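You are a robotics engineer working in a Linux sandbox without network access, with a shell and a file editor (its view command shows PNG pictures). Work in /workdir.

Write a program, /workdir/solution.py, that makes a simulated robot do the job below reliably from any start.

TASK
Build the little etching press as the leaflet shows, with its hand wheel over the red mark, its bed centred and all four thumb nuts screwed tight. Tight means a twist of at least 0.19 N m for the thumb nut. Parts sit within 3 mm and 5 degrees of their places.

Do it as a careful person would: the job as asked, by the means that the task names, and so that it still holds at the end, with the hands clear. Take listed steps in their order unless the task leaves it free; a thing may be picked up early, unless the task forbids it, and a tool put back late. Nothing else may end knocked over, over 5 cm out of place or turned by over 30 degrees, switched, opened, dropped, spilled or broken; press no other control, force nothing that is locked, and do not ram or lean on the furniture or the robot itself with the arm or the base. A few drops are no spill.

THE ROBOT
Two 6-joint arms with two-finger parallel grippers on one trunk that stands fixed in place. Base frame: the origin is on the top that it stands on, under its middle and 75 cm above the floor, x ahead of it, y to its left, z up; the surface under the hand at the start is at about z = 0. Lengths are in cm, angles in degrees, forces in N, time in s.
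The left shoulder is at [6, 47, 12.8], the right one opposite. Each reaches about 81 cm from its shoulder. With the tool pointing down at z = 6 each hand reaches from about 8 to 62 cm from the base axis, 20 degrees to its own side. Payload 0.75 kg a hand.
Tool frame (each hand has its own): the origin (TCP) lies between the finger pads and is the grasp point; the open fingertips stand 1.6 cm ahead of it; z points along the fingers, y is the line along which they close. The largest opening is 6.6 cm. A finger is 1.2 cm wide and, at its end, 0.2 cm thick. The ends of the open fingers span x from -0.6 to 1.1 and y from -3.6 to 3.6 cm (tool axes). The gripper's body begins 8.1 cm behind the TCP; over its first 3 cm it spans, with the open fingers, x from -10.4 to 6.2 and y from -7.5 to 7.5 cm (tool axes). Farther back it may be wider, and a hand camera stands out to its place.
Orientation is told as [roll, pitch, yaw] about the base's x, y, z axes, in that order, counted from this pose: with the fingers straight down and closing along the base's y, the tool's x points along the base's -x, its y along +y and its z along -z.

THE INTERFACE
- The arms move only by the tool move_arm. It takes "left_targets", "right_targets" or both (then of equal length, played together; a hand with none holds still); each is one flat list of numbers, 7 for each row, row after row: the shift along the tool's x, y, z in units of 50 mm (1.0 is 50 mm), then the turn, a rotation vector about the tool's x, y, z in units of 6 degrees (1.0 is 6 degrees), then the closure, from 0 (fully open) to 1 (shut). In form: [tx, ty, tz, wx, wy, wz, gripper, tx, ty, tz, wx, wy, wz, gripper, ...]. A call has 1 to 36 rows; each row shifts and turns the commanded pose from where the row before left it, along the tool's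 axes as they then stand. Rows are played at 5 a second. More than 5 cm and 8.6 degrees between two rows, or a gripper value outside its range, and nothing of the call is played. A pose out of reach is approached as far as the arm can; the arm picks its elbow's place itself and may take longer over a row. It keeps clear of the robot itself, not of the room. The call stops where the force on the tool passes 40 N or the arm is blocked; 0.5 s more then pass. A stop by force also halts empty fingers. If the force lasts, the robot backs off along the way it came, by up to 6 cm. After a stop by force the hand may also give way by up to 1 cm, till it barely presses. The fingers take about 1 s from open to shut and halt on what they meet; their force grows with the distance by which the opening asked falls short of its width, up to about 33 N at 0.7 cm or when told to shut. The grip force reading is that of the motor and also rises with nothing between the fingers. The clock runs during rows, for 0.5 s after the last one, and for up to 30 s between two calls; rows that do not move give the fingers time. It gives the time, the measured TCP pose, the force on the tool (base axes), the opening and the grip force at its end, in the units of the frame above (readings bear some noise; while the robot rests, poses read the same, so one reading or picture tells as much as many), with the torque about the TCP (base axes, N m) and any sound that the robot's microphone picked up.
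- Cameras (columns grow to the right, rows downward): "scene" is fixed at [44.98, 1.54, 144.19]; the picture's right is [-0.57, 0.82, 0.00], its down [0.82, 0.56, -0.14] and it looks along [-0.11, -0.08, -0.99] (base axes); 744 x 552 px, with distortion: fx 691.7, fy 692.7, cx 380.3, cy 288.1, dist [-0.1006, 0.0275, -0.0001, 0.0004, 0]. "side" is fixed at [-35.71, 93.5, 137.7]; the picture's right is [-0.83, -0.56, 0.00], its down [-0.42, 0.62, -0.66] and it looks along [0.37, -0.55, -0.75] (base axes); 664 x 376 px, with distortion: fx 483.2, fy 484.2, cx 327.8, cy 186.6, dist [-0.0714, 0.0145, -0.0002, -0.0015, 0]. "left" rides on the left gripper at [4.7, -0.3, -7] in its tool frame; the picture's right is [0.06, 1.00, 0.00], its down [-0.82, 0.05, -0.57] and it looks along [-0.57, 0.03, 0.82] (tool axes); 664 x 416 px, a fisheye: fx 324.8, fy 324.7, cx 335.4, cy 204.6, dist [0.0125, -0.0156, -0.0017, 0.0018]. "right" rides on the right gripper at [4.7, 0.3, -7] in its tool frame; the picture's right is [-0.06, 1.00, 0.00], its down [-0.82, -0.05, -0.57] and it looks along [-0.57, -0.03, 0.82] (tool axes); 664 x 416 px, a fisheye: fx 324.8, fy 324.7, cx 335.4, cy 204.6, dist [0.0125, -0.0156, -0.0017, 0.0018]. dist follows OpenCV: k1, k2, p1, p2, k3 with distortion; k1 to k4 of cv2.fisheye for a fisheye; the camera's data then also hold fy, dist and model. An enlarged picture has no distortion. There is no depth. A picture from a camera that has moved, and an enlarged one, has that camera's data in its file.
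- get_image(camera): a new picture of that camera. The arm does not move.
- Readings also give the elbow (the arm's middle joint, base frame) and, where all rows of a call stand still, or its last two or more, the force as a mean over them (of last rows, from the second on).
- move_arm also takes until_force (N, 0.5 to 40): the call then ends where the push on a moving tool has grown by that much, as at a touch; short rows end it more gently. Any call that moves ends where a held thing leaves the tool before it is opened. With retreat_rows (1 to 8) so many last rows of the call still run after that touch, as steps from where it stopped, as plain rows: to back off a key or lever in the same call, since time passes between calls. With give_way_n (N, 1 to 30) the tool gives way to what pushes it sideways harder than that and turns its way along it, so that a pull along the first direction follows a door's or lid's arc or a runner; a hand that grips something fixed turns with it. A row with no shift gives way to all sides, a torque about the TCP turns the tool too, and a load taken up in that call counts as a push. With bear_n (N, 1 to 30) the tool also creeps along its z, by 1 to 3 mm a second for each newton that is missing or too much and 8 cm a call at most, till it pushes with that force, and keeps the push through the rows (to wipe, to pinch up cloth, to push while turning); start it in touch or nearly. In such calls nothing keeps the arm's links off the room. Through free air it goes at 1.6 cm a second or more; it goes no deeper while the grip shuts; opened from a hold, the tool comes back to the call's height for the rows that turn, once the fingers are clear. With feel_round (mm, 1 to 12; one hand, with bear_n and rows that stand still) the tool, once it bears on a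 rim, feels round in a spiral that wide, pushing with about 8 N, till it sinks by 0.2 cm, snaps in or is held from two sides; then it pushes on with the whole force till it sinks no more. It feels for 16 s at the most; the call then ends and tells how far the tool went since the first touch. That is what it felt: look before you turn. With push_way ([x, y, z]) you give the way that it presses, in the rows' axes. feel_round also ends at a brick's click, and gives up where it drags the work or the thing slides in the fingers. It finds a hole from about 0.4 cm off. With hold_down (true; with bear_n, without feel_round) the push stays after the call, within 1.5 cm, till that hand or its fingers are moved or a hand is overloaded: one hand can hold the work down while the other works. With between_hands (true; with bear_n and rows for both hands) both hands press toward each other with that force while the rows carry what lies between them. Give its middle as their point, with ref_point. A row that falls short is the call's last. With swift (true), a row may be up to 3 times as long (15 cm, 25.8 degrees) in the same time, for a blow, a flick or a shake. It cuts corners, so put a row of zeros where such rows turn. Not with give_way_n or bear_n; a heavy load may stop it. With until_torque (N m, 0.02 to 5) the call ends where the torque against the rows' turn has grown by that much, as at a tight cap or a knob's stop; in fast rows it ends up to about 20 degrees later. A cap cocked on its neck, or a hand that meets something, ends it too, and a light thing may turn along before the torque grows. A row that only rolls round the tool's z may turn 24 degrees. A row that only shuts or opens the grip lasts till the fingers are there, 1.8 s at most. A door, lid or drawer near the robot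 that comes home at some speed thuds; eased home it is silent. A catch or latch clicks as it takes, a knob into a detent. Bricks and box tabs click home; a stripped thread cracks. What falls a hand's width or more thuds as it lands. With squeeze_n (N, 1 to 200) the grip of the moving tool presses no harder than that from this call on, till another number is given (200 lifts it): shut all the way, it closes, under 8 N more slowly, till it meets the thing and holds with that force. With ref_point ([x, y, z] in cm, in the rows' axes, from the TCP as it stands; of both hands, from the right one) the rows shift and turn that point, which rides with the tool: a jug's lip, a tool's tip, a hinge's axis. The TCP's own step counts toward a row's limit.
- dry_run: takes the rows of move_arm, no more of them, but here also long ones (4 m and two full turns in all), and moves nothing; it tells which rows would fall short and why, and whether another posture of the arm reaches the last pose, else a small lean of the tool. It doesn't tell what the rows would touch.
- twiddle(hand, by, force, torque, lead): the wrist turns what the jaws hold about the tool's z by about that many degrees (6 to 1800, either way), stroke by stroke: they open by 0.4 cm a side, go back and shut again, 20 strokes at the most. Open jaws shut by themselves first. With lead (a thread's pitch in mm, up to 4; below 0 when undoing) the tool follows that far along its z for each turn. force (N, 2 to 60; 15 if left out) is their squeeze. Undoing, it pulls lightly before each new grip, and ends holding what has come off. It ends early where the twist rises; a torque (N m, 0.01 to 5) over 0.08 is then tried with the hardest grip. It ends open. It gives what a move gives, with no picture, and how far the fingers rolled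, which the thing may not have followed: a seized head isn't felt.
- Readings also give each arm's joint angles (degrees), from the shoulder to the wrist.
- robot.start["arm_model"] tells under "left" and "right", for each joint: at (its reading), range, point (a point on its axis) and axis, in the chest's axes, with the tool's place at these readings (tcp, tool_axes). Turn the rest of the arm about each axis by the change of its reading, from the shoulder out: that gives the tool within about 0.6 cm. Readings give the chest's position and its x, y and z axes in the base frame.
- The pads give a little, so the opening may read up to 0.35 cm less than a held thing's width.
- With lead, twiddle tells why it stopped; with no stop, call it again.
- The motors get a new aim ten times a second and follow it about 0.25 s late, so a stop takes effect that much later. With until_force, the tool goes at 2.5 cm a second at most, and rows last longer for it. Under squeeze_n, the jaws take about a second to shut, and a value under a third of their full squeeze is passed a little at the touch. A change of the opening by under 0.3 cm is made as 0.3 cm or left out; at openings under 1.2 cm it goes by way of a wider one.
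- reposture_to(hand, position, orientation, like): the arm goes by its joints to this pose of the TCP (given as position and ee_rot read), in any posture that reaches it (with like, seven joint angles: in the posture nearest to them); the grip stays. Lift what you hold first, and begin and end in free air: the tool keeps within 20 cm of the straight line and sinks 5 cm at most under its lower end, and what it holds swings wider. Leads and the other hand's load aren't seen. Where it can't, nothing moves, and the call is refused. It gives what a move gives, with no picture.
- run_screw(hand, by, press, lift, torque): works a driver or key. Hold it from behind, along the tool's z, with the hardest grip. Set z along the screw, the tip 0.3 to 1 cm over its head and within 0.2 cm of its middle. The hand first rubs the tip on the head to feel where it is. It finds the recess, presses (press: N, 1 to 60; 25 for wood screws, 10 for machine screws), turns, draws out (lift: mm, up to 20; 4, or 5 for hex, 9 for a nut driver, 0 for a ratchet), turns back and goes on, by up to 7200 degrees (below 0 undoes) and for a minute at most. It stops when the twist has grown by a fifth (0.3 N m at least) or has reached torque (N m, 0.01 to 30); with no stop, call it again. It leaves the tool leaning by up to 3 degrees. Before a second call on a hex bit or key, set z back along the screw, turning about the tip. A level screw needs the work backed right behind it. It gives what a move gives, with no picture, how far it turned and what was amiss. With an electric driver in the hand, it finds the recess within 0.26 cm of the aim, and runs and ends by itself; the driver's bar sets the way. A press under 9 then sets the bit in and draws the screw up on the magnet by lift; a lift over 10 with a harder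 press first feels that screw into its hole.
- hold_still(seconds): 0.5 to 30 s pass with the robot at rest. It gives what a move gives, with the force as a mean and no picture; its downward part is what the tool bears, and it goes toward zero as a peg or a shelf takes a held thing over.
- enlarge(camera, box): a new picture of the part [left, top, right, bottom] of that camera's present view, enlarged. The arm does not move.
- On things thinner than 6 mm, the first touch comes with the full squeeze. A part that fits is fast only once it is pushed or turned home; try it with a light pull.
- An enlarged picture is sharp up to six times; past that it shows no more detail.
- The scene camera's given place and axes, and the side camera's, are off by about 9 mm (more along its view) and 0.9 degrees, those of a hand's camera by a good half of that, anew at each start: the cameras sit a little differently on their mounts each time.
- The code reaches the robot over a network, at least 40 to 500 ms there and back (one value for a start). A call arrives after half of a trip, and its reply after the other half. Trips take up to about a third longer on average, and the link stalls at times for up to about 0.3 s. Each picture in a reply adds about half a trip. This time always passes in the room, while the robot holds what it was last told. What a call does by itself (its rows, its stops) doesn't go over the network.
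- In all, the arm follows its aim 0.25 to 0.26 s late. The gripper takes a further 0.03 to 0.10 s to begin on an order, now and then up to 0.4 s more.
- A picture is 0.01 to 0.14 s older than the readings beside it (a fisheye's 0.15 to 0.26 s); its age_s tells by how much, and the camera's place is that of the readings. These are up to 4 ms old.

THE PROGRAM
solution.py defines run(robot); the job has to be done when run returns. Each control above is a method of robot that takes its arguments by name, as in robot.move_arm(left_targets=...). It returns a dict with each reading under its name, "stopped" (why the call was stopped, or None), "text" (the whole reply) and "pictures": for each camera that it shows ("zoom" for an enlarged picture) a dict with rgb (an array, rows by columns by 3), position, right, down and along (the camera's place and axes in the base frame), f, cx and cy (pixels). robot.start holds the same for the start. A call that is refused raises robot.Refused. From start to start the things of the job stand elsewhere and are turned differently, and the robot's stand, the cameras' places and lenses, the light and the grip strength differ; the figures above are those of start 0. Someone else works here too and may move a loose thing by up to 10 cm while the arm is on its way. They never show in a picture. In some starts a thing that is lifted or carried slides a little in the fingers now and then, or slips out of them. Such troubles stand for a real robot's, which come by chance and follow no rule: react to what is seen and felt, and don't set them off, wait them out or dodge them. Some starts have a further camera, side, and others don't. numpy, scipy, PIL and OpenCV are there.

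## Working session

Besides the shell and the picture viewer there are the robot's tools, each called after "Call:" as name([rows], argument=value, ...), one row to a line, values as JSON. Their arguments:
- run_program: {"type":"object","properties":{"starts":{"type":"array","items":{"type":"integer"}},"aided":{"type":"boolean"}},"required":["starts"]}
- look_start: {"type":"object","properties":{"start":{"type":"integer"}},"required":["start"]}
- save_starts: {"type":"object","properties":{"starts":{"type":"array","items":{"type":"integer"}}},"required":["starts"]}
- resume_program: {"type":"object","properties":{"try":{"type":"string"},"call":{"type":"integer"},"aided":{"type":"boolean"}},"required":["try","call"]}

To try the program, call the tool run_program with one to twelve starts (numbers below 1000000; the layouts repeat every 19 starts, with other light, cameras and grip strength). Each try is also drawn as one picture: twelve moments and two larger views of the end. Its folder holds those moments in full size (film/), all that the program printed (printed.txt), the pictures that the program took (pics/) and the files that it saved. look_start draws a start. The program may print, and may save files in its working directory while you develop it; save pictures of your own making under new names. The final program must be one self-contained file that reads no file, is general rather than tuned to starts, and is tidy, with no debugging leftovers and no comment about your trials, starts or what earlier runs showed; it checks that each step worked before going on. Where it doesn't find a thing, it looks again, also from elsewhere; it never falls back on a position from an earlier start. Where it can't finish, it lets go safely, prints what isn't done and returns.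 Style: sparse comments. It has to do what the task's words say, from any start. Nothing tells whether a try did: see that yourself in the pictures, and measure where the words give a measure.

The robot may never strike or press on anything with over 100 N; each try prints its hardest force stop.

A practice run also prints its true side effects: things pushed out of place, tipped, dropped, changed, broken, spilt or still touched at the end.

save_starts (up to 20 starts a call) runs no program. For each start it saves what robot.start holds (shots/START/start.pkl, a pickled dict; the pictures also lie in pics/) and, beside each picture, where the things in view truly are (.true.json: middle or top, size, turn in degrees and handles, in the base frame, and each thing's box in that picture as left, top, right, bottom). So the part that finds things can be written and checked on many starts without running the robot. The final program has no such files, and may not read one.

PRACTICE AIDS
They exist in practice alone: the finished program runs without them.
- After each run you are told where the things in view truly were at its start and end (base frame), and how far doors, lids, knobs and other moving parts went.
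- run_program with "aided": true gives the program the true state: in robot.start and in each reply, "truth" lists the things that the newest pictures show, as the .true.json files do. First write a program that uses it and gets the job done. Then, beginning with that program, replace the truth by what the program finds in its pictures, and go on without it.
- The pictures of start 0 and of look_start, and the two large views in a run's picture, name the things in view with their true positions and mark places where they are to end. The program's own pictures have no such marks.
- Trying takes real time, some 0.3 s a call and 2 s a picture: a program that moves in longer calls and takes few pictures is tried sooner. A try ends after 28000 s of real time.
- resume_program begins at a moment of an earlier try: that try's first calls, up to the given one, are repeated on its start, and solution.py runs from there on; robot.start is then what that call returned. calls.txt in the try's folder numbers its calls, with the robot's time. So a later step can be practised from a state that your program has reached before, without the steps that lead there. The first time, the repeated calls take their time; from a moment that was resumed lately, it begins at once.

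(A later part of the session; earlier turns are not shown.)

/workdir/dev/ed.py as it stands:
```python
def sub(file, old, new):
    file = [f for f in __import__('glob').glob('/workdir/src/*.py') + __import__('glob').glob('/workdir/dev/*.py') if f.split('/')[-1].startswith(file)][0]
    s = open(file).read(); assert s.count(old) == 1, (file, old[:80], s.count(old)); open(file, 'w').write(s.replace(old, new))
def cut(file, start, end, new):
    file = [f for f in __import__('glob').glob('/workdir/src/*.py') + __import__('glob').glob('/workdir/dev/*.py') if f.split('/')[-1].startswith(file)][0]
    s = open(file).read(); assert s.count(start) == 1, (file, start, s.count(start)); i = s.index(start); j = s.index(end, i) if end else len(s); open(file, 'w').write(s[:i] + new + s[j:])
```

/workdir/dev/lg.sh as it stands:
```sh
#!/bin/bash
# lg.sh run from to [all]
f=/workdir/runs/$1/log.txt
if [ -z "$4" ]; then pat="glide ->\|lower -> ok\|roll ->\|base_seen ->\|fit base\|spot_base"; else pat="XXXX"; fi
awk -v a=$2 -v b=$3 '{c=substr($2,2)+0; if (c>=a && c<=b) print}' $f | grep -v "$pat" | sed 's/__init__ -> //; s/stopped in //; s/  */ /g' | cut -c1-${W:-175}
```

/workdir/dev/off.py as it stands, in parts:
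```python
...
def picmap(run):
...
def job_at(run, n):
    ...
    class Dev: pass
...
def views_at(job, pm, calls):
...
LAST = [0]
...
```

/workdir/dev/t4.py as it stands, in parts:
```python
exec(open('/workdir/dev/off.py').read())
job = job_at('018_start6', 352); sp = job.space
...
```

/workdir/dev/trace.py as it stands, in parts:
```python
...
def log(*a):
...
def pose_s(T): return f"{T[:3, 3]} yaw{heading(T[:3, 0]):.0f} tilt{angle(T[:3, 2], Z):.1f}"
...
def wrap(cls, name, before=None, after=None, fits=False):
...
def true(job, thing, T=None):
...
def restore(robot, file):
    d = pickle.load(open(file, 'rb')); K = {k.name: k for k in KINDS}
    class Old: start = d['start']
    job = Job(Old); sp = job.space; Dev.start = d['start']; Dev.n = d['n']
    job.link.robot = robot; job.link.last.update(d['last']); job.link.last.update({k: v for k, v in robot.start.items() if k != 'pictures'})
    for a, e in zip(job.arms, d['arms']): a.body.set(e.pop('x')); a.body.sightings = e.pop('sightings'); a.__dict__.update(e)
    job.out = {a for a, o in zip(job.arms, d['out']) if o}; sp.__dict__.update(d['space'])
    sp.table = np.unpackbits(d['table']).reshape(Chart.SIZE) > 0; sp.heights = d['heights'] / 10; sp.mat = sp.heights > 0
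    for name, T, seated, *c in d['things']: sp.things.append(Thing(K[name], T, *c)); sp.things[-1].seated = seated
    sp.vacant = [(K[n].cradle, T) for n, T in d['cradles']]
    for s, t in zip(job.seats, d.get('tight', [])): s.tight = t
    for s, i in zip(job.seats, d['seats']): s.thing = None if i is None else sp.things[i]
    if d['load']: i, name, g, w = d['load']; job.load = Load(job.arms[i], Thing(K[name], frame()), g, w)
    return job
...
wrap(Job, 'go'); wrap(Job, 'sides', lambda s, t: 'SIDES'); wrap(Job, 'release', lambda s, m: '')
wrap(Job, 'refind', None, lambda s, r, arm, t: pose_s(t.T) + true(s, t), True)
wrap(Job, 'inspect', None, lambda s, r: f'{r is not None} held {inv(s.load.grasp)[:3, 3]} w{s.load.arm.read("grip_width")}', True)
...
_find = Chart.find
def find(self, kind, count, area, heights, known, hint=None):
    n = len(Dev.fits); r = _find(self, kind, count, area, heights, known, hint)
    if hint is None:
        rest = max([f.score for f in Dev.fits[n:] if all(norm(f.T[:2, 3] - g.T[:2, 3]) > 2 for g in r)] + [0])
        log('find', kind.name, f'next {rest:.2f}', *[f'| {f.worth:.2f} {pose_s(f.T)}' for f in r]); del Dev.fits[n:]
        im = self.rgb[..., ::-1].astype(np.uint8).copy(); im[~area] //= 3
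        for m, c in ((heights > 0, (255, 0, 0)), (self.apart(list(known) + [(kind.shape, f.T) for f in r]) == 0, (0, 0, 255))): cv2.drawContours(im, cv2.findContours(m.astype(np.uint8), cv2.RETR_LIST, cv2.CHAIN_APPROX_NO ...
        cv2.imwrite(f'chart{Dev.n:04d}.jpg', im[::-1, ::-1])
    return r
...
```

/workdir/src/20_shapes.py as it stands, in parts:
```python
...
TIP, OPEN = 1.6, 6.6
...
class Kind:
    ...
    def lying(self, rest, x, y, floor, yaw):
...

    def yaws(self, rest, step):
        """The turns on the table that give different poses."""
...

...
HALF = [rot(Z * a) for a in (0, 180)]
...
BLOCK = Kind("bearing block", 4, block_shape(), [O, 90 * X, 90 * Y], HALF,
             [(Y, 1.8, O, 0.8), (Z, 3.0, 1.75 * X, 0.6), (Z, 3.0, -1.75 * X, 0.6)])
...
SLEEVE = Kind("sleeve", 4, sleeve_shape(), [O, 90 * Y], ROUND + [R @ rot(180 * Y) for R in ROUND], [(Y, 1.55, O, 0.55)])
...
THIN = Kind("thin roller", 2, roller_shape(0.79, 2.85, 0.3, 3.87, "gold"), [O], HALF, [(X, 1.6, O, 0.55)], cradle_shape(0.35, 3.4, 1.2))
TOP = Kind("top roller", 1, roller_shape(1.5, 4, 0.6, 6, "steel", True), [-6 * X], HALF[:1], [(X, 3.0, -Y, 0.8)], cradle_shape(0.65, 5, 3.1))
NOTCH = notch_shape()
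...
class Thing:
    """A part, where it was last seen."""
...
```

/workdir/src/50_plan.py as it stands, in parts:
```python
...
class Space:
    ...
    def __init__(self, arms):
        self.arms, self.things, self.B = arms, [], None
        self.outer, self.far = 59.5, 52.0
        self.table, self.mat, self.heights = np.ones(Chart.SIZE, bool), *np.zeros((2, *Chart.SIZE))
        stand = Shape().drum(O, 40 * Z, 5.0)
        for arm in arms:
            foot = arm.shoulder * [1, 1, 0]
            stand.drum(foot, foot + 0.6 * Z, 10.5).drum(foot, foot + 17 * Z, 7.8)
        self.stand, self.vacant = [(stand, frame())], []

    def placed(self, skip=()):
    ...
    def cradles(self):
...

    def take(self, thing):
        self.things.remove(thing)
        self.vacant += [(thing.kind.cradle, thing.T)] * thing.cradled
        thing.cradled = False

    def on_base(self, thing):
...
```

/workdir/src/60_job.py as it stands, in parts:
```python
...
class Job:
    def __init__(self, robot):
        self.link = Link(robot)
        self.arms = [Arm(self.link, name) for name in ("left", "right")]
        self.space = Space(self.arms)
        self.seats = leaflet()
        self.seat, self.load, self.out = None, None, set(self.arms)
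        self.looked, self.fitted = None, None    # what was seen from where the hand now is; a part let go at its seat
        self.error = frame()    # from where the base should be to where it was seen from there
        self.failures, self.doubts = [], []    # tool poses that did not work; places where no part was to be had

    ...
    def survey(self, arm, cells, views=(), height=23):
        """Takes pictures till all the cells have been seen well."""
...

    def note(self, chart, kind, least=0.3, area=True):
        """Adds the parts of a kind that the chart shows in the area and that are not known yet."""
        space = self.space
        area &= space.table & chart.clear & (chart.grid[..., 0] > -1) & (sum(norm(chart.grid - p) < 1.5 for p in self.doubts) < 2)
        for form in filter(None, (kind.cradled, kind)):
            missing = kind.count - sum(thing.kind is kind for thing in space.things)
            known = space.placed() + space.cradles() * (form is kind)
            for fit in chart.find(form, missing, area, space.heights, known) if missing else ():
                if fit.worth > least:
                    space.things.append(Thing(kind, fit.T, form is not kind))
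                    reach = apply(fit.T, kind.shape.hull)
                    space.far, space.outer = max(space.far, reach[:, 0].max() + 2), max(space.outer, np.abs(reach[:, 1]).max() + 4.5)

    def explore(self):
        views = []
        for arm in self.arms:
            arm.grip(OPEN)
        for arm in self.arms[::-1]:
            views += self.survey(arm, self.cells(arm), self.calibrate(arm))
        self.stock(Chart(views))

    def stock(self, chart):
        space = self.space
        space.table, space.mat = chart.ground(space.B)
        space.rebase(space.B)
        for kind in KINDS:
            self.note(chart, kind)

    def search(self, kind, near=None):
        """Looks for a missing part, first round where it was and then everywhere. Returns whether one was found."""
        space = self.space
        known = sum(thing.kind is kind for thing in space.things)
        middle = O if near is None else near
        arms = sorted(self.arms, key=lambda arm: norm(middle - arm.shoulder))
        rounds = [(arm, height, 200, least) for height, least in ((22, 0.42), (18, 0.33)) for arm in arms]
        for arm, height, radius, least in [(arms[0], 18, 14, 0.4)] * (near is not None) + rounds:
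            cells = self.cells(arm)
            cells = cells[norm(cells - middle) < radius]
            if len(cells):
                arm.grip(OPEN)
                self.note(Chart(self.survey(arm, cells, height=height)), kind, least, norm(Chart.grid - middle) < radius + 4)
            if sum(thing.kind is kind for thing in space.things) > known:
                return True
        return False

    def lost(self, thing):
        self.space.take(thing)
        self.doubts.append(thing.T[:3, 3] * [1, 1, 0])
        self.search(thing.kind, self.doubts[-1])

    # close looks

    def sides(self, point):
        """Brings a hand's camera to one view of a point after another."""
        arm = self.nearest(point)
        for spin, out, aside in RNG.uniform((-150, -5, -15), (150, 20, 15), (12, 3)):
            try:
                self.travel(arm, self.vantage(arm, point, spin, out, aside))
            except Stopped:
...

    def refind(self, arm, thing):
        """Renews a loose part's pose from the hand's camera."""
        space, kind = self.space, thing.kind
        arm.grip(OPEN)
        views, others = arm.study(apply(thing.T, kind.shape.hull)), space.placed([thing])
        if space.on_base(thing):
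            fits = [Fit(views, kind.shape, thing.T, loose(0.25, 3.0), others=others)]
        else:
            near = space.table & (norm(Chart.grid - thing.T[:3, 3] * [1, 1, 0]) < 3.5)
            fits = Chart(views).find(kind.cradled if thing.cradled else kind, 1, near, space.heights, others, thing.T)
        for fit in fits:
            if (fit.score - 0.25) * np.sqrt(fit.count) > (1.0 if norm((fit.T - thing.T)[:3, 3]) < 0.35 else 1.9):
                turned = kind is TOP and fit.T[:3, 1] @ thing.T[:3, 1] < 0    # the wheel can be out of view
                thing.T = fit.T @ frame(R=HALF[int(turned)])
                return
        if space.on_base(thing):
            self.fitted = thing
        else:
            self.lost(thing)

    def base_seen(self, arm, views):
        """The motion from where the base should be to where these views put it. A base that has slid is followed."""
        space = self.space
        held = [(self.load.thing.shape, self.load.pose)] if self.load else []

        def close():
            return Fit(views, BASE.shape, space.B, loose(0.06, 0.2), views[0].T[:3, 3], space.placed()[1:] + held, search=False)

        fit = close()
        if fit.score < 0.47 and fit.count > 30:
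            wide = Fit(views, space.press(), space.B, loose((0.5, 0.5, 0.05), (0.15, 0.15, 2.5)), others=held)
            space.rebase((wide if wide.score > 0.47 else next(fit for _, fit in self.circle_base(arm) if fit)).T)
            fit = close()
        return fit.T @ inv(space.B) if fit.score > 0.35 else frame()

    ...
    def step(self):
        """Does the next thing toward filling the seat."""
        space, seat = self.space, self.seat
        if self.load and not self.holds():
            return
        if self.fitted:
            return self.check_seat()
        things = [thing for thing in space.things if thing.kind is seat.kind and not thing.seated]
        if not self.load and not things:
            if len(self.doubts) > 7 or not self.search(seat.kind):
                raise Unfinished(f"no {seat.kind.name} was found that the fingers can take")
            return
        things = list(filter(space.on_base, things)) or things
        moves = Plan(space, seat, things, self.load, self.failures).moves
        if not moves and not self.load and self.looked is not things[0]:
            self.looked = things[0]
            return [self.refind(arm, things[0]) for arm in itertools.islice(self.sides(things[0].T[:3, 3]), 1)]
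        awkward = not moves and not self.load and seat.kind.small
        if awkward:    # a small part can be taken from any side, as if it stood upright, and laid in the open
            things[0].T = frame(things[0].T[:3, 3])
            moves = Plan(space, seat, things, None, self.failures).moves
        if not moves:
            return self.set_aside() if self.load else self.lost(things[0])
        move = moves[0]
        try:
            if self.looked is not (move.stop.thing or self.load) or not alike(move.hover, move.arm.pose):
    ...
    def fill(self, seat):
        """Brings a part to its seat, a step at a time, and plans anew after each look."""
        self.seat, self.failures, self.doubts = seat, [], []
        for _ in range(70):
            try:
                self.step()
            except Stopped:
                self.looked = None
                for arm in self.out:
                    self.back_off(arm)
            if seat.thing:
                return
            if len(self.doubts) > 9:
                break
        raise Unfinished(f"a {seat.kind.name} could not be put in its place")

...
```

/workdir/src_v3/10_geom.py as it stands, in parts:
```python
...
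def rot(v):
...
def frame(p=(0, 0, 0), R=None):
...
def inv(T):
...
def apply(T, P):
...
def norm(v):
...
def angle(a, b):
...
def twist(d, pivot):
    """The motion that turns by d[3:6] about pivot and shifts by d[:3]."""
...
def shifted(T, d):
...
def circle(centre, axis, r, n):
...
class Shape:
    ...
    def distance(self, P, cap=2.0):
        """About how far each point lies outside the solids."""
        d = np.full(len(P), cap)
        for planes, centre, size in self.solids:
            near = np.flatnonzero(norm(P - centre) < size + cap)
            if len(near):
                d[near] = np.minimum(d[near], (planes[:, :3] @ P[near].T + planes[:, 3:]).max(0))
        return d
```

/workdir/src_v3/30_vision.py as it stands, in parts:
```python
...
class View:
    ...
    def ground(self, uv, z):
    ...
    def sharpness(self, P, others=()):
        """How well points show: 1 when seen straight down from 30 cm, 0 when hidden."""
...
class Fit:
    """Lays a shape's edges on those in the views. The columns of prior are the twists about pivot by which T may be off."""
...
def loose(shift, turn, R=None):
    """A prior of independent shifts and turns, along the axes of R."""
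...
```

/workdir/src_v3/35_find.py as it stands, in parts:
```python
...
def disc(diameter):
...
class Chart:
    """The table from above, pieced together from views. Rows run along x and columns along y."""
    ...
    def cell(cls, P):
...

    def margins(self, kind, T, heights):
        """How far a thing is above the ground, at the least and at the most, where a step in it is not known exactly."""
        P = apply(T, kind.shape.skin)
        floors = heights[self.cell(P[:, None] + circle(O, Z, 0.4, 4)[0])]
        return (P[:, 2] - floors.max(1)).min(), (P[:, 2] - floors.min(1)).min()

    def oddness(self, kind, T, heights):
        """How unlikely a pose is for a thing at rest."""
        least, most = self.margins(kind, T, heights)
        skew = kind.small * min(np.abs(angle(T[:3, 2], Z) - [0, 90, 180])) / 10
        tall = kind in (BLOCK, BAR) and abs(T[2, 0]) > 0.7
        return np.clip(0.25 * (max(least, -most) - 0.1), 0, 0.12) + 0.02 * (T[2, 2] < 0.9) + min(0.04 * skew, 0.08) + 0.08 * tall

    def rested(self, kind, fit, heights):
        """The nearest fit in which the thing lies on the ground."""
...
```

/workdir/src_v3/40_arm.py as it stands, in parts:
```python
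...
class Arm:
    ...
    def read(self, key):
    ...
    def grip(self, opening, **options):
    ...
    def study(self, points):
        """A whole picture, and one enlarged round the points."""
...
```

```bash
cd /workdir; grep "find sleeve" runs/020_start36/log.txt | head -1 | cut -c1-300; W=150 dev/lg.sh 020_start36 425 640 | grep -v "release\|SIDES\|check_seat $\|insert\|fit sleeve\|inspect" | head -70
```

```text
   155 c102  find sleeve next 0.46 | 0.57 [ 23.15 -32.11   1.5 ] yaw0 tilt0.0 | 0.56 [ 19.  -43.8   0.7] yaw0 tilt0.0 | 0.43 [ 50.89 -29.33   0.8 ] yaw-74 tilt90.0 | 0.38 [53.62 13.98  0.81] yaw-179 tilt90.0
 698 c435 check_seat -> SEATED [0. 0. 0.] TRUE [-0.1 -0. 0. ] t180
 698 c435 fill ======== sleeve [3. 5. 3.7] cpu92 MB296
 698 c435 plan 15.5 left (53.6,14.0,0.8) l9 e35 r0.00 o3.2 | left (14.0,0.0,0.8) l9 e78 r0.00 o2.5 | left (14.0,0.0,0.8) l54 e105 r0.09 o2.5 | left (3
 711 c441 search SEARCH sleeve [53.62 13.98 0. ]
 721 c448 survey -> 2
 721 c448 find sleeve next 0.46 | 0.52 [54.84 14.55 0.8 ] yaw-179 tilt90.0
 721 c448 refind -> [53.62 13.98 0.81] yaw-179 tilt90.0
 721 c448 plan 14.0 left (54.8,14.6,0.8) l47 e80 r0.43 o2.5 | left (35.4,-1.3,5.7) l45 e77 r0.60 o2.5
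 732 c453 search SEARCH sleeve [54.84 14.55 0. ]
 742 c457 survey -> 1
 742 c457 find sleeve next 0.50 | 0.40 [54.85 14.55 0.8 ] yaw-97 tilt90.0
 742 c457 refind -> [54.84 14.55 0.8 ] yaw-179 tilt90.0
 742 c457 plan 15.7 left (54.9,14.5,0.8) l9 e32 r0.00 o3.2 | left (14.0,0.0,0.8) l9 e78 r0.00 o2.5 | left (14.0,0.0,0.8) l54 e105 r0.09 o2.5 | left (3
 752 c462 search SEARCH sleeve [54.85 14.55 0. ]
 760 c466 survey -> 1
 760 c466 find sleeve next 0.32 | 0.46 [55.9 14.77 0.8 ] yaw177 tilt90.0
 760 c466 refind -> [54.85 14.55 0.8 ] yaw-97 tilt90.0
 760 c466 plan 17.1 left (55.9,14.8,0.8) l18 e33 r0.02 o3.2 | left (14.0,0.0,0.8) l18 e83 r0.01 o2.5 | left (14.0,0.0,0.8) l54 e105 r0.09 o2.5 | left 
 770 c471 search SEARCH sleeve [55.9 14.77 0. ]
 782 c478 survey -> 2
 782 c478 find sleeve next 0.42 | 0.40 [56. 14.65 0.8 ] yaw170 tilt90.0
 830 c507 survey -> 9
 830 c507 find sleeve next 0.74 | 0.31 [37.31 7.07 1.6 ] yaw96 tilt90.0
 874 c536 survey -> 9
 874 c536 find sleeve next 0.47 | 0.36 [ 19.86 -38.73 0.8 ] yaw100 tilt90.0
 922 c565 survey -> 9
 922 c565 find sleeve next 0.51 | 0.35 [59.34 53.91 0.8 ] yaw91 tilt90.0
 922 c565 refind -> [55.9 14.77 0.8 ] yaw177 tilt90.0
 922 c565 plan inf 
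 932 c570 search SEARCH sleeve [59.34 53.91 0. ]
 939 c574 survey -> 1
 939 c574 find sleeve next 0.34 | 0.32 [53.56 54.18 0.8 ] yaw171 tilt90.0
 975 c602 survey -> 9
 975 c602 find sleeve next 0.43 | 0.48 [ 34. -15.01 1.67] yaw-140 tilt90.1
 975 c602 refind -> [59.34 53.91 0.8 ] yaw91 tilt90.0
 975 c602 plan inf 
 991 c608 search SEARCH sleeve [ 34. -15.01 0. ]
 999 c615 survey -> 2
 999 c615 find sleeve next 0.58
```

View /workdir/runs/020_start36/chart0102.jpg

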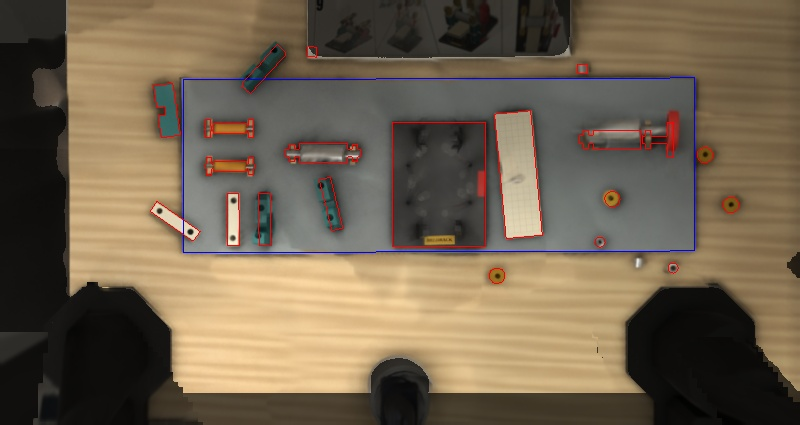

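```bash
cd /workdir; W=170 dev/lg.sh 020_start36 615 700 | grep -v "release\|SIDES\|check_seat $\|insert\|inspect" | head -32; echo; for r in runs/01[78]* runs/020*; do awk -v r=${r#runs/} '/fit sleeve/{f=$0} /refind ->/{ if (f!="" && $0 ~ /tilt(8|9)[0-9]/) {split(f,a," "); print r, $2, a[5], a[6], $0}; f=""} /========/{f=""}' $r/log.txt; done | sed 's/  */ /g' | cut -c1-150; for r in runs/01[78]* runs/020*; do grep "find sleeve" $r/log.txt | head -1 | sed 's/  */ /g; s/\[[^]]*\] yaw[-0-9]* tilt0.0//g' | sed "s|^|${r#runs/}|" | cut -c1-190; done
```

```text
 999 c615 survey -> 2
 999 c615 find sleeve next 0.58
 1037 c643 survey -> 9
 1037 c643 find sleeve next 0.55 | 0.45 [ 19.85 -38.28 0.79] yaw90 tilt90.0
 1037 c643 fit sleeve 0.26 n77 d[ 0.15 -0.42 0.03 1.46 0.12 4.38] s-0 all 0.09 0.11 0.19 0.26 0.24 0.07 0.24
 1037 c643 refind -> [ 34. -15.01 1.67] yaw-140 tilt90.1
 1037 c643 plan 12.9 right (19.8,-38.3,0.8) l45 e107 r0.10 o3.2 | right (35.4,-1.3,5.7) l45 e67 r1.30 o2.5
 1053 c649 fit sleeve 0.63 n145 d[ 0.01 -0.01 -0.05 0.03 0.36 -0.14] s-0 all 0.15 0.53 0.61 0.21 0.32 0.31 0.24 0.33 0.28 0.63 0.61 0.29 0.27 0.40
 1053 c649 refind -> [ 19.92 -38.3 0.78] yaw130 tilt90.0 TRUE [-0.2 0. -0.1] t90
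 1053 c649 plan 12.4 right (19.9,-38.3,0.8) l45 e107 r0.10 o3.2 | right (35.4,-1.3,5.7) l45 e67 r1.30 o2.5
 1053 c649 pick right (19.9,-38.3,0.8) l45 e107 r0.10 o3.2
 1064 c655 pick -> ok w1.39
 1064 c655 plan 8.3 right (35.4,-1.3,5.7) l45 e67 r1.30 o2.5
 1070 c659 fit sleeve 0.66 n96 d[ 0.05 -0.02 -0.03 0.44 0.22 -0.02] s0 all 0.66
 1070 c659 plan 7.9 right (35.4,-1.3,5.7) l45 e66 r1.30 o2.5
 1084 c671 fit sleeve 0.77 n64 d[-0.02 0. 0.01 0. -0.1 0. ] s0 all 0.77
 1084 c671 check_seat -> SEATED [0. 0. 0.] TRUE [-0. -0. 0.] t180
 1084 c671 fill ======== bed [0. 0. 4.4] cpu154 MB303
 1084 c671 plan 9.8 right (34.0,-19.0,1.4) l9 e98 r0.00 o6.6 | right (14.0,0.0,0.6) l9 e78 r0.00 o6.6 | right (14.0,0.0,0.6) l0 e68 r0.00 o6.6 | right (32.4,-6.4,6.4) l0 
 1094 c676 fit bed 0.89 n161 d[ 0.03 0.03 -0.05 0.17 -0.19 0.05] s0 all 0.89 0.89 0.89 0.88
 1094 c676 refind -> [ 34.02 -19. 1.37] yaw5 tilt0.0 TRUE [-0.1 -0.1 0. ] t0
 1094 c676 plan 9.5 right (34.0,-19.0,1.4) l9 e98 r0.00 o6.6 | right (14.0,0.0,0.6) l9 e78 r0.00 o6.6 | right (14.0,0.0,0.6) l0 e68 r0.00 o6.6 | right (32.4,-6.4,6.4) l0 
 1094 c676 pick right (34.0,-19.0,1.4) l9 e98 r0.00 o6.6
 1102 c681 pick -> ok w5.75
 1102 c681 plan 6.7 right (14.0,0.0,0.6) l9 e79 r0.05 o6.6 | right (14.0,0.0,0.6) l0 e68 r0.00 o6.6 | right (32.4,-6.4,6.4) l0 e54 r0.35 o6.6
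 1108 c685 fit bed 0.83 n134 d[-0. 0.01 -0.05 0.24 0.03 -0.15] s0 all 0.83
 1108 c685 plan 6.4 right (14.0,0.0,0.6) l9 e78 r0.00 o6.6 | right (14.0,0.0,0.6) l0 e68 r0.00 o6.6 | right (32.4,-6.4,6.4) l0 e54 r0.35 o6.6
 1108 c685 put_down right (14.0,0.0,0.6) l9 e78 r0.00 o6.6
 1115 c690 plan 2.3 right (14.0,-0.0,0.5) l0 e67 r0.00 o6.6 | right (32.4,-6.4,6.4) l0 e54 r0.35 o6.6
 1118 c695 fit bed 0.94 n163 d[ 0.1 0.56 -0.1 0.22 -0.06 -0.07] s0 all 0.94 0.91 0.94 0.91
 1118 c695 refind -> [13.94 -0.08 0.54] yaw90 tilt0.0 TRUE [-0.1 0.1 0.1] t0
 1118 c695 plan 2.3 right (13.9,-0.1,0.5) l0 e68 r0.00 o6.6 | right (32.4,-6.4,6.4) l0 e54 r0.35 o6.6

017_start17 c740 0.62 n110 1152 c740 refind -> [ 19.89 -38.21 0.79] yaw-179 tilt90.0
017_start17 c746 0.59 n146 1168 c746 refind -> [ 19.9 -38.29 0.72] yaw-7 tilt89.9
017_start17 c774 0.40 n107 1224 c774 refind -> [53.82 14.86 0.8 ] yaw-151 tilt90.0
017_start17 c783 0.23 n156 1243 c783 refind -> [53.52 13.93 0.8 ] yaw-161 tilt90.0
017_start17 c795 0.39 n101 1264 c795 refind -> [53.63 13.94 0.92] yaw-92 tilt91.6
017_start17 c842 0.35 n104 1345 c842 refind -> [48.46 34.05 1.59] yaw-0 tilt89.6
018_start17 c378 0.38 n73 665 c378 refind -> [ 50.9 -29.23 0.79] yaw-97 tilt90.0 TRUE [-0.1 -0.1 -0.1] t90
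018_start17 c384 0.65 n105 682 c384 refind -> [ 50.91 -29.28 0.79] yaw-19 tilt90.0 TRUE [-0.1 -0. -0.1] t90
018_start17 c389 0.59 n150 694 c389 refind -> [ 19.92 -38.29 0.78] yaw11 tilt90.0 TRUE [-0.2 0.1 -0.1] t90
018_start17 c412 0.52 n161 736 c412 refind -> [ 50.91 -29.26 0.78] yaw18 tilt90.0 TRUE [-0.1 -0. -0.1] t90
018_start17 c561 0.50 n90 1019 c561 refind -> [53.78 10.37 0.99] yaw-175 tilt97.0
018_start17 c659 0.33 n152 1187 c659 refind -> [53.78 10.37 0.99] yaw-175 tilt97.0
018_start17 c757 0.45 n87 1380 c757 refind -> [53.74 14.09 0.8 ] yaw163 tilt90.0
018_start17 c952 0.36 n68 1733 c952 refind -> [22.39 34.21 1.6 ] yaw-175 tilt90.0
018_start17 c957 0.50 n94 1747 c957 refind -> [54.55 13.31 0.8 ] yaw-7 tilt89.9
018_start17 c1053 0.42 n110 1927 c1053 refind -> [54.55 13.31 0.8 ] yaw-7 tilt89.9
018_start17 c1152 0.33 n93 2118 c1152 refind -> [22.05 33.6 1.6 ] yaw-58 tilt90.0
018_start17 c1158 0.48 n106 2140 c1158 refind -> [23.35 -7.28 2.79] yaw-2 tilt87.5
018_start17 c1224 0.00 n0 2255 c1224 refind -> [23.35 -7.28 2.79] yaw-2 tilt87.5
018_start17 c1349 0.37 n115 2489 c1349 refind -> [ 33.05 -15.38 1.6 ] yaw-94 tilt90.0
018_start17 c1478 0.41 n42 2732 c1478 refind -> [ 21.78 -14.26 1.61] yaw92 tilt90.0
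018_start17 c1606 0.27 n156 2950 c1606 refind -> [ 22.21 -20.93 1.6 ] yaw72 tilt90.0
018_start17 c1732 0.21 n82 3180 c1732 refind -> [ 35.26 -15.15 1.6 ] yaw-107 tilt90.0
018_start17 c1831 0.50 n105 3361 c1831 refind -> [21.75 26.64 1.6 ] yaw37 tilt90.0
018_start17 c1844 0.36 n106 3395 c1844 refind -> [ 21.64 -13.9 1.6 ] yaw53 tilt90.0
018_start17 c1939 0.27 n161 3564 c1939 refind -> [ 51.31 -12.12 0.81] yaw-179 tilt90.0
018_start17 c2064 0.30 n59 3795 c2064 refind -> [ 21.57 -11.48 1.6 ] yaw8 tilt90.0
018_start17 c2160 0.30 n164 3973 c2160 refind -> [0.2 6.7 0.8] yaw-105 tilt90.0
018_start17 c2288 0.26 n110 4201 c2288 refind -> [ 33.55 -15.06 1.79] yaw-173 tilt90.4
018_start17 c2417 0.45 n64 4450 c2417 refind -> [21.76 -7.44 1.66] yaw6 tilt89.7
018_start17 c2423 0.45 n97 4473 c2423 refind -> [56.16 11.71 0.7 ] yaw12 tilt84.6
018_start17 c2460 0.32 n155 4542 c2460 refind -> [56.16 11.71 0.7 ] yaw12 tilt84.6
018_start17 c2557 0.23 n74 4740 c2557 refind -> [ 41.91 -14.52 1.6 ] yaw-96 tilt90.0
018_start17 c2598 0.48 n104 4830 c2598 refind -> [21.74 26.28 1.6 ] yaw8 tilt90.0
018_start17 c2725 0.31 n105 5099 c2725 refind -> [ 0.25 -7.4 0.8 ] yaw58 tilt90.0
018_start17 c3071 0.28 n89 5773 c3071 refind -> [ 39.1 -14.77 1.6 ] yaw-88 tilt90.0
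018_start17 c3076 0.49 n85 5788 c3076 refind -> [59.18 14.51 0.8 ] yaw165 tilt90.0
018_start17 c3205 0.56 n51 6027 c3205 refind -> [ 43.07 -14.39 1.6 ] yaw-87 tilt90.0
018_start17 c3210 0.46 n106 6042 c3210 refind -> [61.96 13.81 0.8 ] yaw-98 tilt91.5
018_start17 c3309 0.43 n102 6246 c3309 refind -> [56.15 15.85 0.8 ] yaw-174 tilt90.0
018_start17 c3314 0.49 n87 6258 c3314 refind -> [59. 14.5 0.67] yaw93 tilt87.3
018_start17 c3475 0.35 n113 6563 c3475 refind -> [ 24.79 -14.66 1.6 ] yaw-131 tilt90.0
018_start17 c3480 0.53 n88 6584 c3480 refind -> [55.9 10.66 1.07] yaw-180 tilt97.5
018_start17 c3577 0.40 n159 6760 c3577 refind -> [55.9 10.66 1.07] yaw-180 tilt97.5
018_start17 c3647 0.48 n44 6886 c3647 refind -> [ 21.9 -14.88 1.6 ] yaw-95 tilt90.0
018_start17 c3775 0.18 n75 7122 c3775 refind -> [ 26.11 -15.99 1.6 ] yaw-171 tilt90.0
018_start17 c3781 0.51 n88 7148 c3781 refind -> [55.96 11.33 0.71] yaw-175 tilt92.2
018_start17 c3793 0.33 n154 7172 c3793 refind -> [55.96 11.33 0.71] yaw-175 tilt92.2
018_start17 c3798 0.48 n85 7187 c3798 refind -> [58.82 14.55 0.73] yaw94 tilt86.9
018_start17 c3868 0.23 n75 7307 c3868 refind -> [ 31.98 -15.36 1.75] yaw-176 tilt90.3
018_start17 c3905 0.40 n113 7382 c3905 refind -> [58.82 14.55 0.73] yaw94 tilt86.9
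018_start17 c3910 0.51 n91 7402 c3910 refind -> [55.92 11.36 0.79] yaw-176 tilt92.9
018_start17 c4005 0.33 n156 7574 c4005 refind -> [55.92 11.36 0.79] yaw-176 tilt92.9
018_start17 c4132 0.53 n96 7827 c4132 refind -> [ 31.24 -14.57 1.6 ] yaw-15 tilt90.0
018_start17 c4261 0.37 n103 8064 c4261 refind -> [ 22.26 -18.2 1.6 ] yaw-70 tilt90.0
018_start17 c4267 0.53 n160 8083 c4267 refind -> [-7.83 -5.51 0.71] yaw-51 tilt90.0
018_start17 c4276 0.32 n103 8107 c4276 refind -> [-7.83 -5.51 0.71] yaw-51 tilt90.0
018_start17 c4314 0.21 n115 8175 c4314 refind -> [0.79 9.22 0.8 ] yaw-115 tilt90.0
018_start17 c4411 0.36 n156 8360 c4411 refind -> [ 0.02 -7.44 0.8 ] yaw59 tilt90.0
018_start17 c4535 0.26 n88 8591 c4535 refind -> [ 37.86 -14.76 1.6 ] yaw136 tilt90.0
018_start17 c4635 0.42 n122 8777 c4635 refind -> [21.8 27.95 1.6 ] yaw74 tilt90.0
018_start17 c4641 0.51 n107 8805 c4641 refind -> [34.66 30.67 1.6 ] yaw162 tilt90.0
018_start17 c4646 0.46 n108 8825 c4646 refind -> [35.64 30.87 1.6 ] yaw-89 tilt90.0
018_start17 c4746 0.59 n38 9005 c4746 refind -> [ 39.18 -41.49 1.6 ] yaw179 tilt90.0
018_start2 c381 0.73 n137 705 c381 refind -> [ 22.8 -27.66 1.58] yaw-111 tilt90.0 TRUE [ 0.1 -0.1 -0.1] t90
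018_start6 c550 0.39 n159 912 c550 refind -> [39.22 11.06 1.6 ] yaw145 tilt90.0
018_start6 c559 0.40 n104 941 c559 refind -> [55.36 23.64 0.8 ] yaw6 tilt90.0
018_start6 c655 0.45 n102 1097 c655 refind -> [55.36 23.06 0.8 ] yaw171 tilt90.0
018_start6 c754 0.41 n104 1267 c754 refind -> [ 23.67 -16.86 1.6 ] yaw-20 tilt90.0
018_start6 c852 0.39 n113 1431 c852 refind -> [23.16 -8.03 1.6 ] yaw-79 tilt90.0
018_start6 c918 0.33 n112 1547 c918 refind -> [23.2 -7.84 1.6 ] yaw27 tilt90.0
018_start6 c1017 0.39 n112 1712 c1017 refind -> [ 23.6 -17.96 1.6 ] yaw71 tilt90.0
018_start6 c1115 0.40 n108 1881 c1115 refind -> [ 23.64 -16.35 1.6 ] yaw-67 tilt90.0
018_start6 c1120 0.74 n47 1895 c1120 refind -> [ 41.69 -34.86 1.6 ] yaw102 tilt90.0
018_start6 c1283 0.32 n98 2167 c1283 refind -> [44.81 4.72 1.6 ] yaw118 tilt90.0
018_start6 c1296 0.71 n33 2198 c1296 refind -> [48.64 9.73 1.57] yaw-85 tilt90.3
018_start6 c1351 0.69 n145 2320 c1351 refind -> [ 9.85 -9.12 0.79] yaw119 tilt90.0 TRUE [-0.1 0.2 -0.1] t90
020_start22 c309 0.59 n136 592 c309 refind -> [ 20.44 -32.34 0.8 ] yaw-11 tilt90.0 TRUE [-0.5 0.1 -0.1] t90
020_start22 c377 0.56 n145 720 c377 refind -> [ 20.49 -32.4 0.79] yaw-162 tilt90.0 TRUE [-0.6 0.2 -0.1] t90
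020_start36 c385 0.64 n154 611 c385 refind -> [ 50.88 -29.26 0.8 ] yaw8 tilt90.0 TRUE [-0.1 -0.1 -0.1] t90
020_start36 c409 0.65 n139 662 c409 refind -> [ 7.87 -11.95 0.78] yaw-60 tilt90.0 TRUE [ 0. 0.1 -0.1] t90
020_start36 c448 0.32 n104 721 c448 refind -> [53.62 13.98 0.81] yaw-179 tilt90.0
020_start36 c457 0.39 n114 742 c457 refind -> [54.84 14.55 0.8 ] yaw-179 tilt90.0
020_start36 c466 0.36 n105 760 c466 refind -> [54.85 14.55 0.8 ] yaw-97 tilt90.0
020_start36 c565 0.35 n123 922 c565 refind -> [55.9 14.77 0.8 ] yaw177 tilt90.0
020_start36 c602 0.39 n108 975 c602 refind -> [59.34 53.91 0.8 ] yaw91 tilt90.0
020_start36 c643 0.26 n77 1037 c643 refind -> [ 34. -15.01 1.67] yaw-140 tilt90.1
020_start36 c649 0.63 n145 1053 c649 refind -> [ 19.92 -38.3 0.78] yaw130 tilt90.0 TRUE [-0.2 0. -0.1] t90
017_start0 153 c100 find sleeve next 0.48 | 0.67 [ 19.6 -11.84 0.6 ] yaw0 tilt0.9 | 0.65  | 0.61  | 0.57 [ 18.54 -40.26 0.58] yaw-0 tilt2.1
017_start1 181 c99 find sleeve next 0.42 | 0.72  | 0.60  | 0.59 [ 48.57 -39.92 1.43] yaw-0 tilt1.6 | 0.57 [ 24.66 -40.55 1.44] yaw0 tilt0.8
017_start13 154 c100 find sleeve next 0.55 | 0.63  | 0.58  | 0.58 [ 35.67 -45.37 0.81] yaw-0 tilt0.6 | 0.55 [ 13.72 -36.95 0.88] yaw0 tilt0.3
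017_start17 162 c99 find sleeve next 0.54 | 0.63 [ 19.13 -43.77 0.8 ] yaw-84 tilt90.0 | 0.57  | 0.48  | 0.37 
017_start2 176 c100 find sleeve next 0.40 | 0.59  | 0.58 [ 11.56 -34.65 0.73] yaw-0 tilt2.2 | 0.55  | 0.54 
017_start4 151 c100 find sleeve next 0.60 | 0.71  | 0.69 [ 25.45 -53.82 0.53] yaw0 tilt0.3 | 0.68 [17.43 -1.81 0.6 ] yaw0 tilt1.2 | 0.65 [ 17.49 -47.97 0.57] yaw-0 tilt0.6
017_start6 150 c101 find sleeve next 0.48 | 0.63  | 0.62  | 0.57  | 0.56 [ 6.79 -35.46 0.81] yaw0 tilt1.6
017_start9 154 c101 find sleeve next 0.38 | 0.65  | 0.64 [ 48.58 -23.01 1.4 ] yaw0 tilt0.9 | 0.60  | 0.57 [ 18.51 -42.03 0.64] yaw0 tilt0.4
018_start0 162 c102 find sleeve next 0.91 | 0.68  | 0.63  | 0.62  | 0.56 
018_start1 184 c102 find sleeve next 0.61 | 0.69  | 0.63  | 0.58  | 0.56 
018_start13 189 c105 find sleeve next 0.78 | 0.61  | 0.58  | 0.56  | 0.53 
018_start17 181 c102 find sleeve next 0.68 | 0.58 [ 19.24 -43.82 0.8 ] yaw1 tilt90.0 | 0.55 [ 50.9 -29.23 0.79] yaw-97 tilt90.0 | 0.54  | 0.45 
018_start2 190 c100 find sleeve next 0.46 | 0.61  | 0.60  | 0.60  | 0.53 
018_start3 154 c102 find sleeve next 0.62 | 0.65  | 0.65  | 0.62  | 0.48 [ 20.48 -32.36 0.79] yaw30 tilt90.0
018_start4 159 c102 find sleeve next 0.65 | 0.72  | 0.64  | 0.63  | 0.61 
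018_start5 152 c102 find sleeve next 0.86 | 0.66  | 0.65  | 0.63 [ 20.03 -31.48 0.83] yaw-0 tilt1.3 | 0.61 
018_start6 167 c103 find sleeve next 0.59 | 0.67  | 0.62  | 0.60  | 0.58 
018_start9 165 c102 find sleeve next 0.78 | 0.64  | 0.64  | 0.61  | 0.57 
020_start10 162 c103 find sleeve next 0.57 | 0.68  | 0.62  | 0.61  | 0.54 
020_start11 186 c103 find sleeve next 0.45 | 0.64  | 0.58  | 0.55  | 0.55 
020_start12 151 c103 find sleeve next 0.53 | 0.69  | 0.68  | 0.66  | 0.60 
020_start21 159 c102 find sleeve next 0.42 | 0.72  | 0.71  | 0.66  | 0.66 
020_start22 193 c102 find sleeve next 0.46 | 0.67  | 0.62  | 0.59  | 0.50 
020_start32 178 c104 find sleeve next 0.52 | 0.64  | 0.58  | 0.56  | 0.55 
020_start36 155 c102 find sleeve next 0.46 | 0.57  | 0.56  | 0.43 [ 50.89 -29.33 0.8 ] yaw-74 tilt90.0 | 0.38 [53.62 13.98 0.81] yaw-179 tilt90.0
020_start44 172 c103 find sleeve next 0.52 | 0.57  | 0.53  | 0.45  | 0.41 
020_start7 183 c103 find sleeve next 0.55 | 0.70  | 0.65  | 0.60  | 0.46 
020_start8 161 c100 find sleeve next 0.41 | 0.76  | 0.69  | 0.65  | 0.55 
```

```bash
cd /workdir; rm -rf src_v4; cp -r src src_v4
cat > /tmp/e.py <<'E'
exec(open('/workdir/dev/ed.py').read())
cut('35_', "    def find(self, kind, count", "    def margins(", '''    def find(self, kind, count, area, heights, known, hint=None, fallen=False):
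        """Fits of up to count things of a kind in the area, the likeliest first: beside the known shapes or, if fallen, upon them."""
        apart = self.apart([(shape, T) for shape, T in known if shape is kind.shape or not fallen])
        free = area & self.shown & (apart > 0.3)
        many = count + 1 + 9 * (kind is SLEEVE and hint is None)
        guesses = [(rest, x, y, yaw + more) for rest in kind.rests for x, y, yaw in self.guesses(kind, rest, free, many)
                   for more in kind.yaws(rest, 180)]
        if kind.small:    # its outline tells little of how it lies
            spots = np.array([guess[1:3] for guess in guesses] + ([] if hint is None else [hint[:2, 3]]))
            guesses = [(rest, *spot, yaw) for i, spot in enumerate(spots) if (norm(spots[:i] - spot) > 0.7).all()
                       for rest in kind.rests for yaw in kind.yaws(rest, 45)]
        starts = [kind.lying(rest, x, y, heights[self.cell(np.array([x, y]))], yaw) for rest, x, y, yaw in guesses]
        if fallen:
            starts = [pose for T in starts for pose in self.propped(kind, T, heights, known)]
        fits, found = [], []
        for T in starts + ([] if hint is None else [hint]):
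            fit = Fit(self.showing(kind, T, known), kind.shape, T, loose((0.4, 0.4, 0.3), (4, 4, 14 if kind.small else 5)), others=known)
            if fit.score > 0.25 and area[self.cell(fit.T[:3, 3])]:
                fits += [fit, self.rested(kind, fit, heights)]
        for fit, bonus in zip(fits, itertools.cycle((-0.025, 0))):
            fit.worth = fit.score * fit.count / (fit.count + 12) - self.oddness(kind, fit.T, heights, known) + bonus
            if hint is None:
                fit.worth -= 0.1 * (apart[self.cell(fit.T[:3, 3])] < 0.7)
            else:
                fit.worth += 0.03 * (fit.T[2, :3] @ hint[2, :3] > 0.98 and fit.T[:3, 1] @ hint[:3, 1] > 0.9)
        for fit in sorted(fits, key=lambda fit: -fit.worth):
            taken = known + [(kind.shape, other.T) for other in found]
            if fit.worth > 0.28 and len(found) < count and outside(apply(fit.T, 0.7 * kind.shape.skin), taken).min() > 0:
                found.append(fit)
                fit.T = shifted(fit.T, max(0, -self.margins(kind, fit.T, heights)[1] - 0.2) * Z)
                if kind is BLOCK and abs(fit.T[2, 2]) > 0.7:
                    up, down = sorted((fit.T, fit.T @ frame(R=rot(180 * X))), key=lambda T: -T[2, 2])
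                    fit.T = up if Fit(fit.views, NOTCH, up, loose(0.03, 0.2), search=False).score > 0.1 else down
        return found

    def showing(self, kind, T, known):
        """The views that show a thing best."""
        ring = circle(T[:3, 3] + 0.7 * Z, Z, 0.5 * norm(kind.shape.hull).max(), 8)[0]
        worth = [view.sharpness(ring, known).mean() for view in self.views]
        return [self.views[i] for i in np.argsort(worth)[:-4:-1] if worth[i] > 0.35 * max(worth)]

    def propped(self, kind, T, heights, known):
        """Where a thing that shows at T would be if it lay on the known shapes, flat or with one end up."""
        for view in self.showing(kind, T, ())[:1]:
            sight = view.T[:3, 3] - T[:3, 3]
            steps = np.arange(11, -0.1, -0.25)[:, None] * sight / sight[2]
            pivot = np.cross(Z, T[:3, np.ptp(kind.shape.hull, axis=0).argmax()])
            for tip in (0,) if kind.small else (0, 20, -20):
                pose = twist(np.r_[O, tip * pivot], T[:3, 3]) @ T
                P = apply(pose, kind.shape.skin[::5]) + steps[:, None]
                room = np.minimum(outside(P.reshape(-1, 3), known).reshape(len(P), -1), P[..., 2] - heights[self.cell(P)]).min(1)
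                step = steps[np.sum(np.cumprod(room > -0.25)) - 1]
                if step[2] > 0.3 and outside(apply(pose, kind.shape.skin) + step, known).min() < 0.7:
                    yield shifted(pose, step)

''')
cut('35_', "    def oddness(", "        skew =", '''    def oddness(self, kind, T, heights, known):
        """How unlikely a pose is for a thing at rest."""
        least, most = self.margins(kind, T, heights)
        if least > 0.1:
            least = min(least, outside(apply(T, kind.shape.skin), known).min() + 0.2)
''')
sub('10_', '''                d[near] = np.minimum(d[near], (planes[:, :3] @ P[near].T + planes[:, 3:]).max(0))
        return d
''', '''                d[near] = np.minimum(d[near], (planes[:, :3] @ P[near].T + planes[:, 3:]).max(0))
        return d


def outside(P, placed):
    """About how far each point lies outside the placed shapes."""
    d = np.full(len(P), 2.0)
    for shape, T in placed:
        near = np.flatnonzero(norm(P - T[:3, 3]) < norm(shape.hull).max() + 2)
        if len(near):
            d[near] = np.minimum(d[near], shape.distance(apply(inv(T), P[near])))
    return d
''')
sub('50_', '''    def take(self, thing):''', '''    def missing(self, kind):
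        return kind.count - sum(thing.kind is kind for thing in self.things)

    def wants(self, thing):
        return self.missing(thing.kind) and all(norm((other.T - thing.T)[:3, 3]) > 1.2 for other in self.things)

    def add(self, thing):
        self.things.append(thing)
        reach = apply(thing.T, thing.shape.hull)
        self.far, self.outer = max(self.far, reach[:, 0].max() + 2), max(self.outer, np.abs(reach[:, 1]).max() + 4.5)

    def take(self, thing):''')
cut('60_', "    def note(self", "    def explore(", '''    def note(self, chart, kind, area=True):
        """Adds the missing parts of a kind that the chart shows in the area. A doubtful one gets a close look first."""
        space, doubtful = self.space, []
        area &= space.inland & chart.clear & (sum(norm(chart.grid - p) < 1.5 for p in self.doubts) < 2)
        for form, fallen in ((kind.cradled, False), (kind, False), (kind, True)):
            known = space.placed() + space.cradles() * (form is kind)
            for fit in chart.find(form, space.missing(kind) + 2, area, space.heights, known, None, fallen) if form and space.missing(kind) else ():
                thing = Thing(kind, fit.T, form is not kind)
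                if fit.worth < 0.5 or fallen:
                    doubtful.append((fit.worth - 0.05 * fallen, thing))
                elif space.wants(thing):
                    space.add(thing)
        for _, thing in sorted(doubtful, key=lambda pair: -pair[0])[:space.missing(kind) + 3]:
            if not space.wants(thing):
                continue
            if any(self.recognise(arm, thing, True) for arm in itertools.islice(self.sides(thing.T[:3, 3]), 2)):
                space.add(thing)
            else:
                self.doubts.append(thing.T[:3, 3] * [1, 1, 0])

''')
sub('60_', '''        space.table, space.mat = chart.ground(space.B)
''', '''        space.table, space.mat = chart.ground(space.B)
        space.inland = cv2.erode(np.uint8(space.table | (Chart.apart(space.stand) < 2.5)), disc(3)) > 0
        space.inland &= space.table & (Chart.grid[..., 0] > -1)
''')
sub('50_', "        self.table, self.mat, self.heights = np.ones(Chart.SIZE, bool), *np.zeros((2, *Chart.SIZE))\n", "        self.table, self.inland = np.ones((2, *Chart.SIZE), bool)    # inland: not at the table's edge or the leaflet's\n        self.mat, self.heights = np.zeros((2, *Chart.SIZE))\n")
cut('60_', "    def search(self, kind", "    # close looks", '''    def search(self, kind, near=None):
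        """Looks for a missing part, first round where it was and then everywhere. Returns whether one was found."""
        missing, middle = self.space.missing(kind), O if near is None else near
        arms = sorted(self.arms, key=lambda arm: norm(middle - arm.shoulder))
        rounds = [(arms[0], 18, 14)] * (near is not None) + [(arm, height, 200) for height in (22, 18) for arm in arms]
        for arm, height, radius in rounds:
            cells = self.cells(arm)
            cells = cells[norm(cells - middle) < radius]
            if len(cells):
                arm.grip(OPEN)
                self.note(Chart(self.survey(arm, cells, height=height)), kind, norm(Chart.grid - middle) < radius + 4)
            if self.space.missing(kind) < missing:
                return True
        return False

    def lost(self, thing):
        self.space.take(thing)
        self.losses += 1
        self.doubts.append(thing.T[:3, 3] * [1, 1, 0])
        self.search(thing.kind, self.doubts[-1])

''')
cut('60_', "    def refind(self", "    def base_seen(", '''    def recognise(self, arm, thing, doubtful=False):
        """Renews a loose part's pose from the hand's camera. Returns whether it is there."""
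        space, kind = self.space, thing.kind
        arm.grip(OPEN)
        views, others = arm.study(apply(thing.T, kind.shape.hull)), space.placed([thing])
        if space.on_base(thing):
            fits = [Fit(views, kind.shape, thing.T, loose(0.25, 3.0), others=others)]
        else:
            near = space.table & (norm(Chart.grid - thing.T[:3, 3] * [1, 1, 0]) < 3.5)
            others += space.vacant * (not thing.cradled)
            fits = Chart(views).find(kind.cradled if thing.cradled else kind, 1, near, space.heights, others, thing.T)
        for fit in fits:
            needed = 2.2 if doubtful else 1.0 if norm((fit.T - thing.T)[:3, 3]) < 0.35 else 1.9
            if (fit.score - 0.25) * np.sqrt(min(fit.count, 150)) > needed:
                turned = kind is TOP and fit.T[:3, 1] @ thing.T[:3, 1] < 0    # the wheel can be out of view
                thing.T = fit.T @ frame(R=HALF[int(turned)])
                return True
        return False

    def refind(self, arm, thing):
        if self.recognise(arm, thing):
            return
        if self.space.on_base(thing):
            self.fitted = thing
        else:
            self.lost(thing)

''')
sub('60_', "        self.failures, self.doubts = [], []    # tool poses", "        self.losses = 0\n        self.failures, self.doubts = [], []    # tool poses")
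sub('60_', "            if len(self.doubts) > 7 or not self.search(seat.kind):", "            if not self.search(seat.kind):")
sub('60_', "        self.seat, self.failures, self.doubts = seat, [], []\n", "        self.seat, self.failures, self.doubts, self.losses = seat, [], [], 0\n")
sub('60_', "            if len(self.doubts) > 9:", "            if self.losses > 7:")
sub('60_', '''            return [self.refind(arm, things[0]) for arm in itertools.islice(self.sides(things[0].T[:3, 3]), 1)]
''', '''            for arm in self.sides(things[0].T[:3, 3]):
                return self.refind(arm, things[0])
''')
sub('trace', "def find(self, kind, count, area, heights, known, hint=None):\n    n = len(Dev.fits); r = _find(self, kind, count, area, heights, known, hint)", "def find(self, kind, count, area, heights, known, hint=None, fallen=False):\n    n = len(Dev.fits); r = _find(self, kind, count, area, heights, known, hint, fallen)")
sub('trace', "log('find', kind.name, f'next", "log('find', kind.name, 'FALLEN' * fallen, f'next")
sub('trace', "wrap(Job, 'refind', None, lambda s, r, arm, t: pose_s(t.T) + true(s, t), True)", "wrap(Job, 'recognise', None, lambda s, r, arm, t, d=False: f'{r} ' + 'DOUBTFUL ' * d + pose_s(t.T) + true(s, t), True)")
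sub('trace', "sp.heights = d['heights'] / 10; sp.mat = sp.heights > 0", "sp.heights = d['heights'] / 10; sp.mat = sp.heights > 0\n    sp.inland = (cv2.erode(np.uint8(sp.table | (Chart.apart(sp.stand) < 2.5)), disc(3)) > 0) & sp.table & (Chart.grid[..., 0] > -1)")
E
python3 /tmp/e.py
cat > dev/drop1.py <<'E'
exec(open('/workdir/dev/off.py').read())
run='020_start11'; job=job_at(run,246); pm=picmap(run); LAST[0]=0; sp=job.space
th=min((t for t in sp.things if t.kind is THIN), key=lambda t:t.T[0,3]); sp.take(th)
for cs in ((288,291),[c for c in sorted(pm) if 292<c<=320],[c for c in sorted(pm) if 380<c<=408 and 'left' in pm[c]],[c for c in sorted(pm) if 440<c<=468 and 'left' in pm[c]],[c for c in sorted(pm) if 498<c<=526 and 'left' in pm[c]]):
    if not cs: continue
    ch=Chart(views_at(job,pm,cs))
    for fallen in (False,True):
        t0=time.time()
        r=ch.find(THIN,3,sp.inland&ch.clear,sp.heights,sp.placed()+sp.cradles(),None,fallen)
        print(len(cs),fallen,f'{time.time()-t0:.1f}s',[(round(f.worth,2),round(f.score,2),f.count,f.T[:3,3],round(angle(f.T[:3,2],Z))) for f in r])
E
python3 dev/drop1.py
```

```text
2 False 0.7s []
2 True 0.9s [(np.float64(0.58), 0.67, 171, array([37.77, 24.66,  2.61]), 20)]
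9 False 0.8s []
9 True 2.6s [(np.float64(0.55), 0.62, 157, array([37.83, 24.71,  2.39]), 21), (np.float64(0.3), 0.33, 138, array([24.3 , -7.43,  2.79]), 0)]
9 False 1.0s [(np.float64(0.3), 0.32, 211, array([37.76, 26.02,  1.59]), 0)]
9 True 2.7s [(np.float64(0.61), 0.67, 283, array([37.76, 24.67,  2.45]), 20), (np.float64(0.42), 0.55, 79, array([26.  , -7.37,  6.14]), 1)]
9 False 1.5s []
9 True 2.3s [(np.float64(0.6), 0.79, 43, array([25.8 , -6.68,  4.75]), 15), (np.float64(0.58), 0.63, 235, array([37.79, 24.74,  2.51]), 20)]
```

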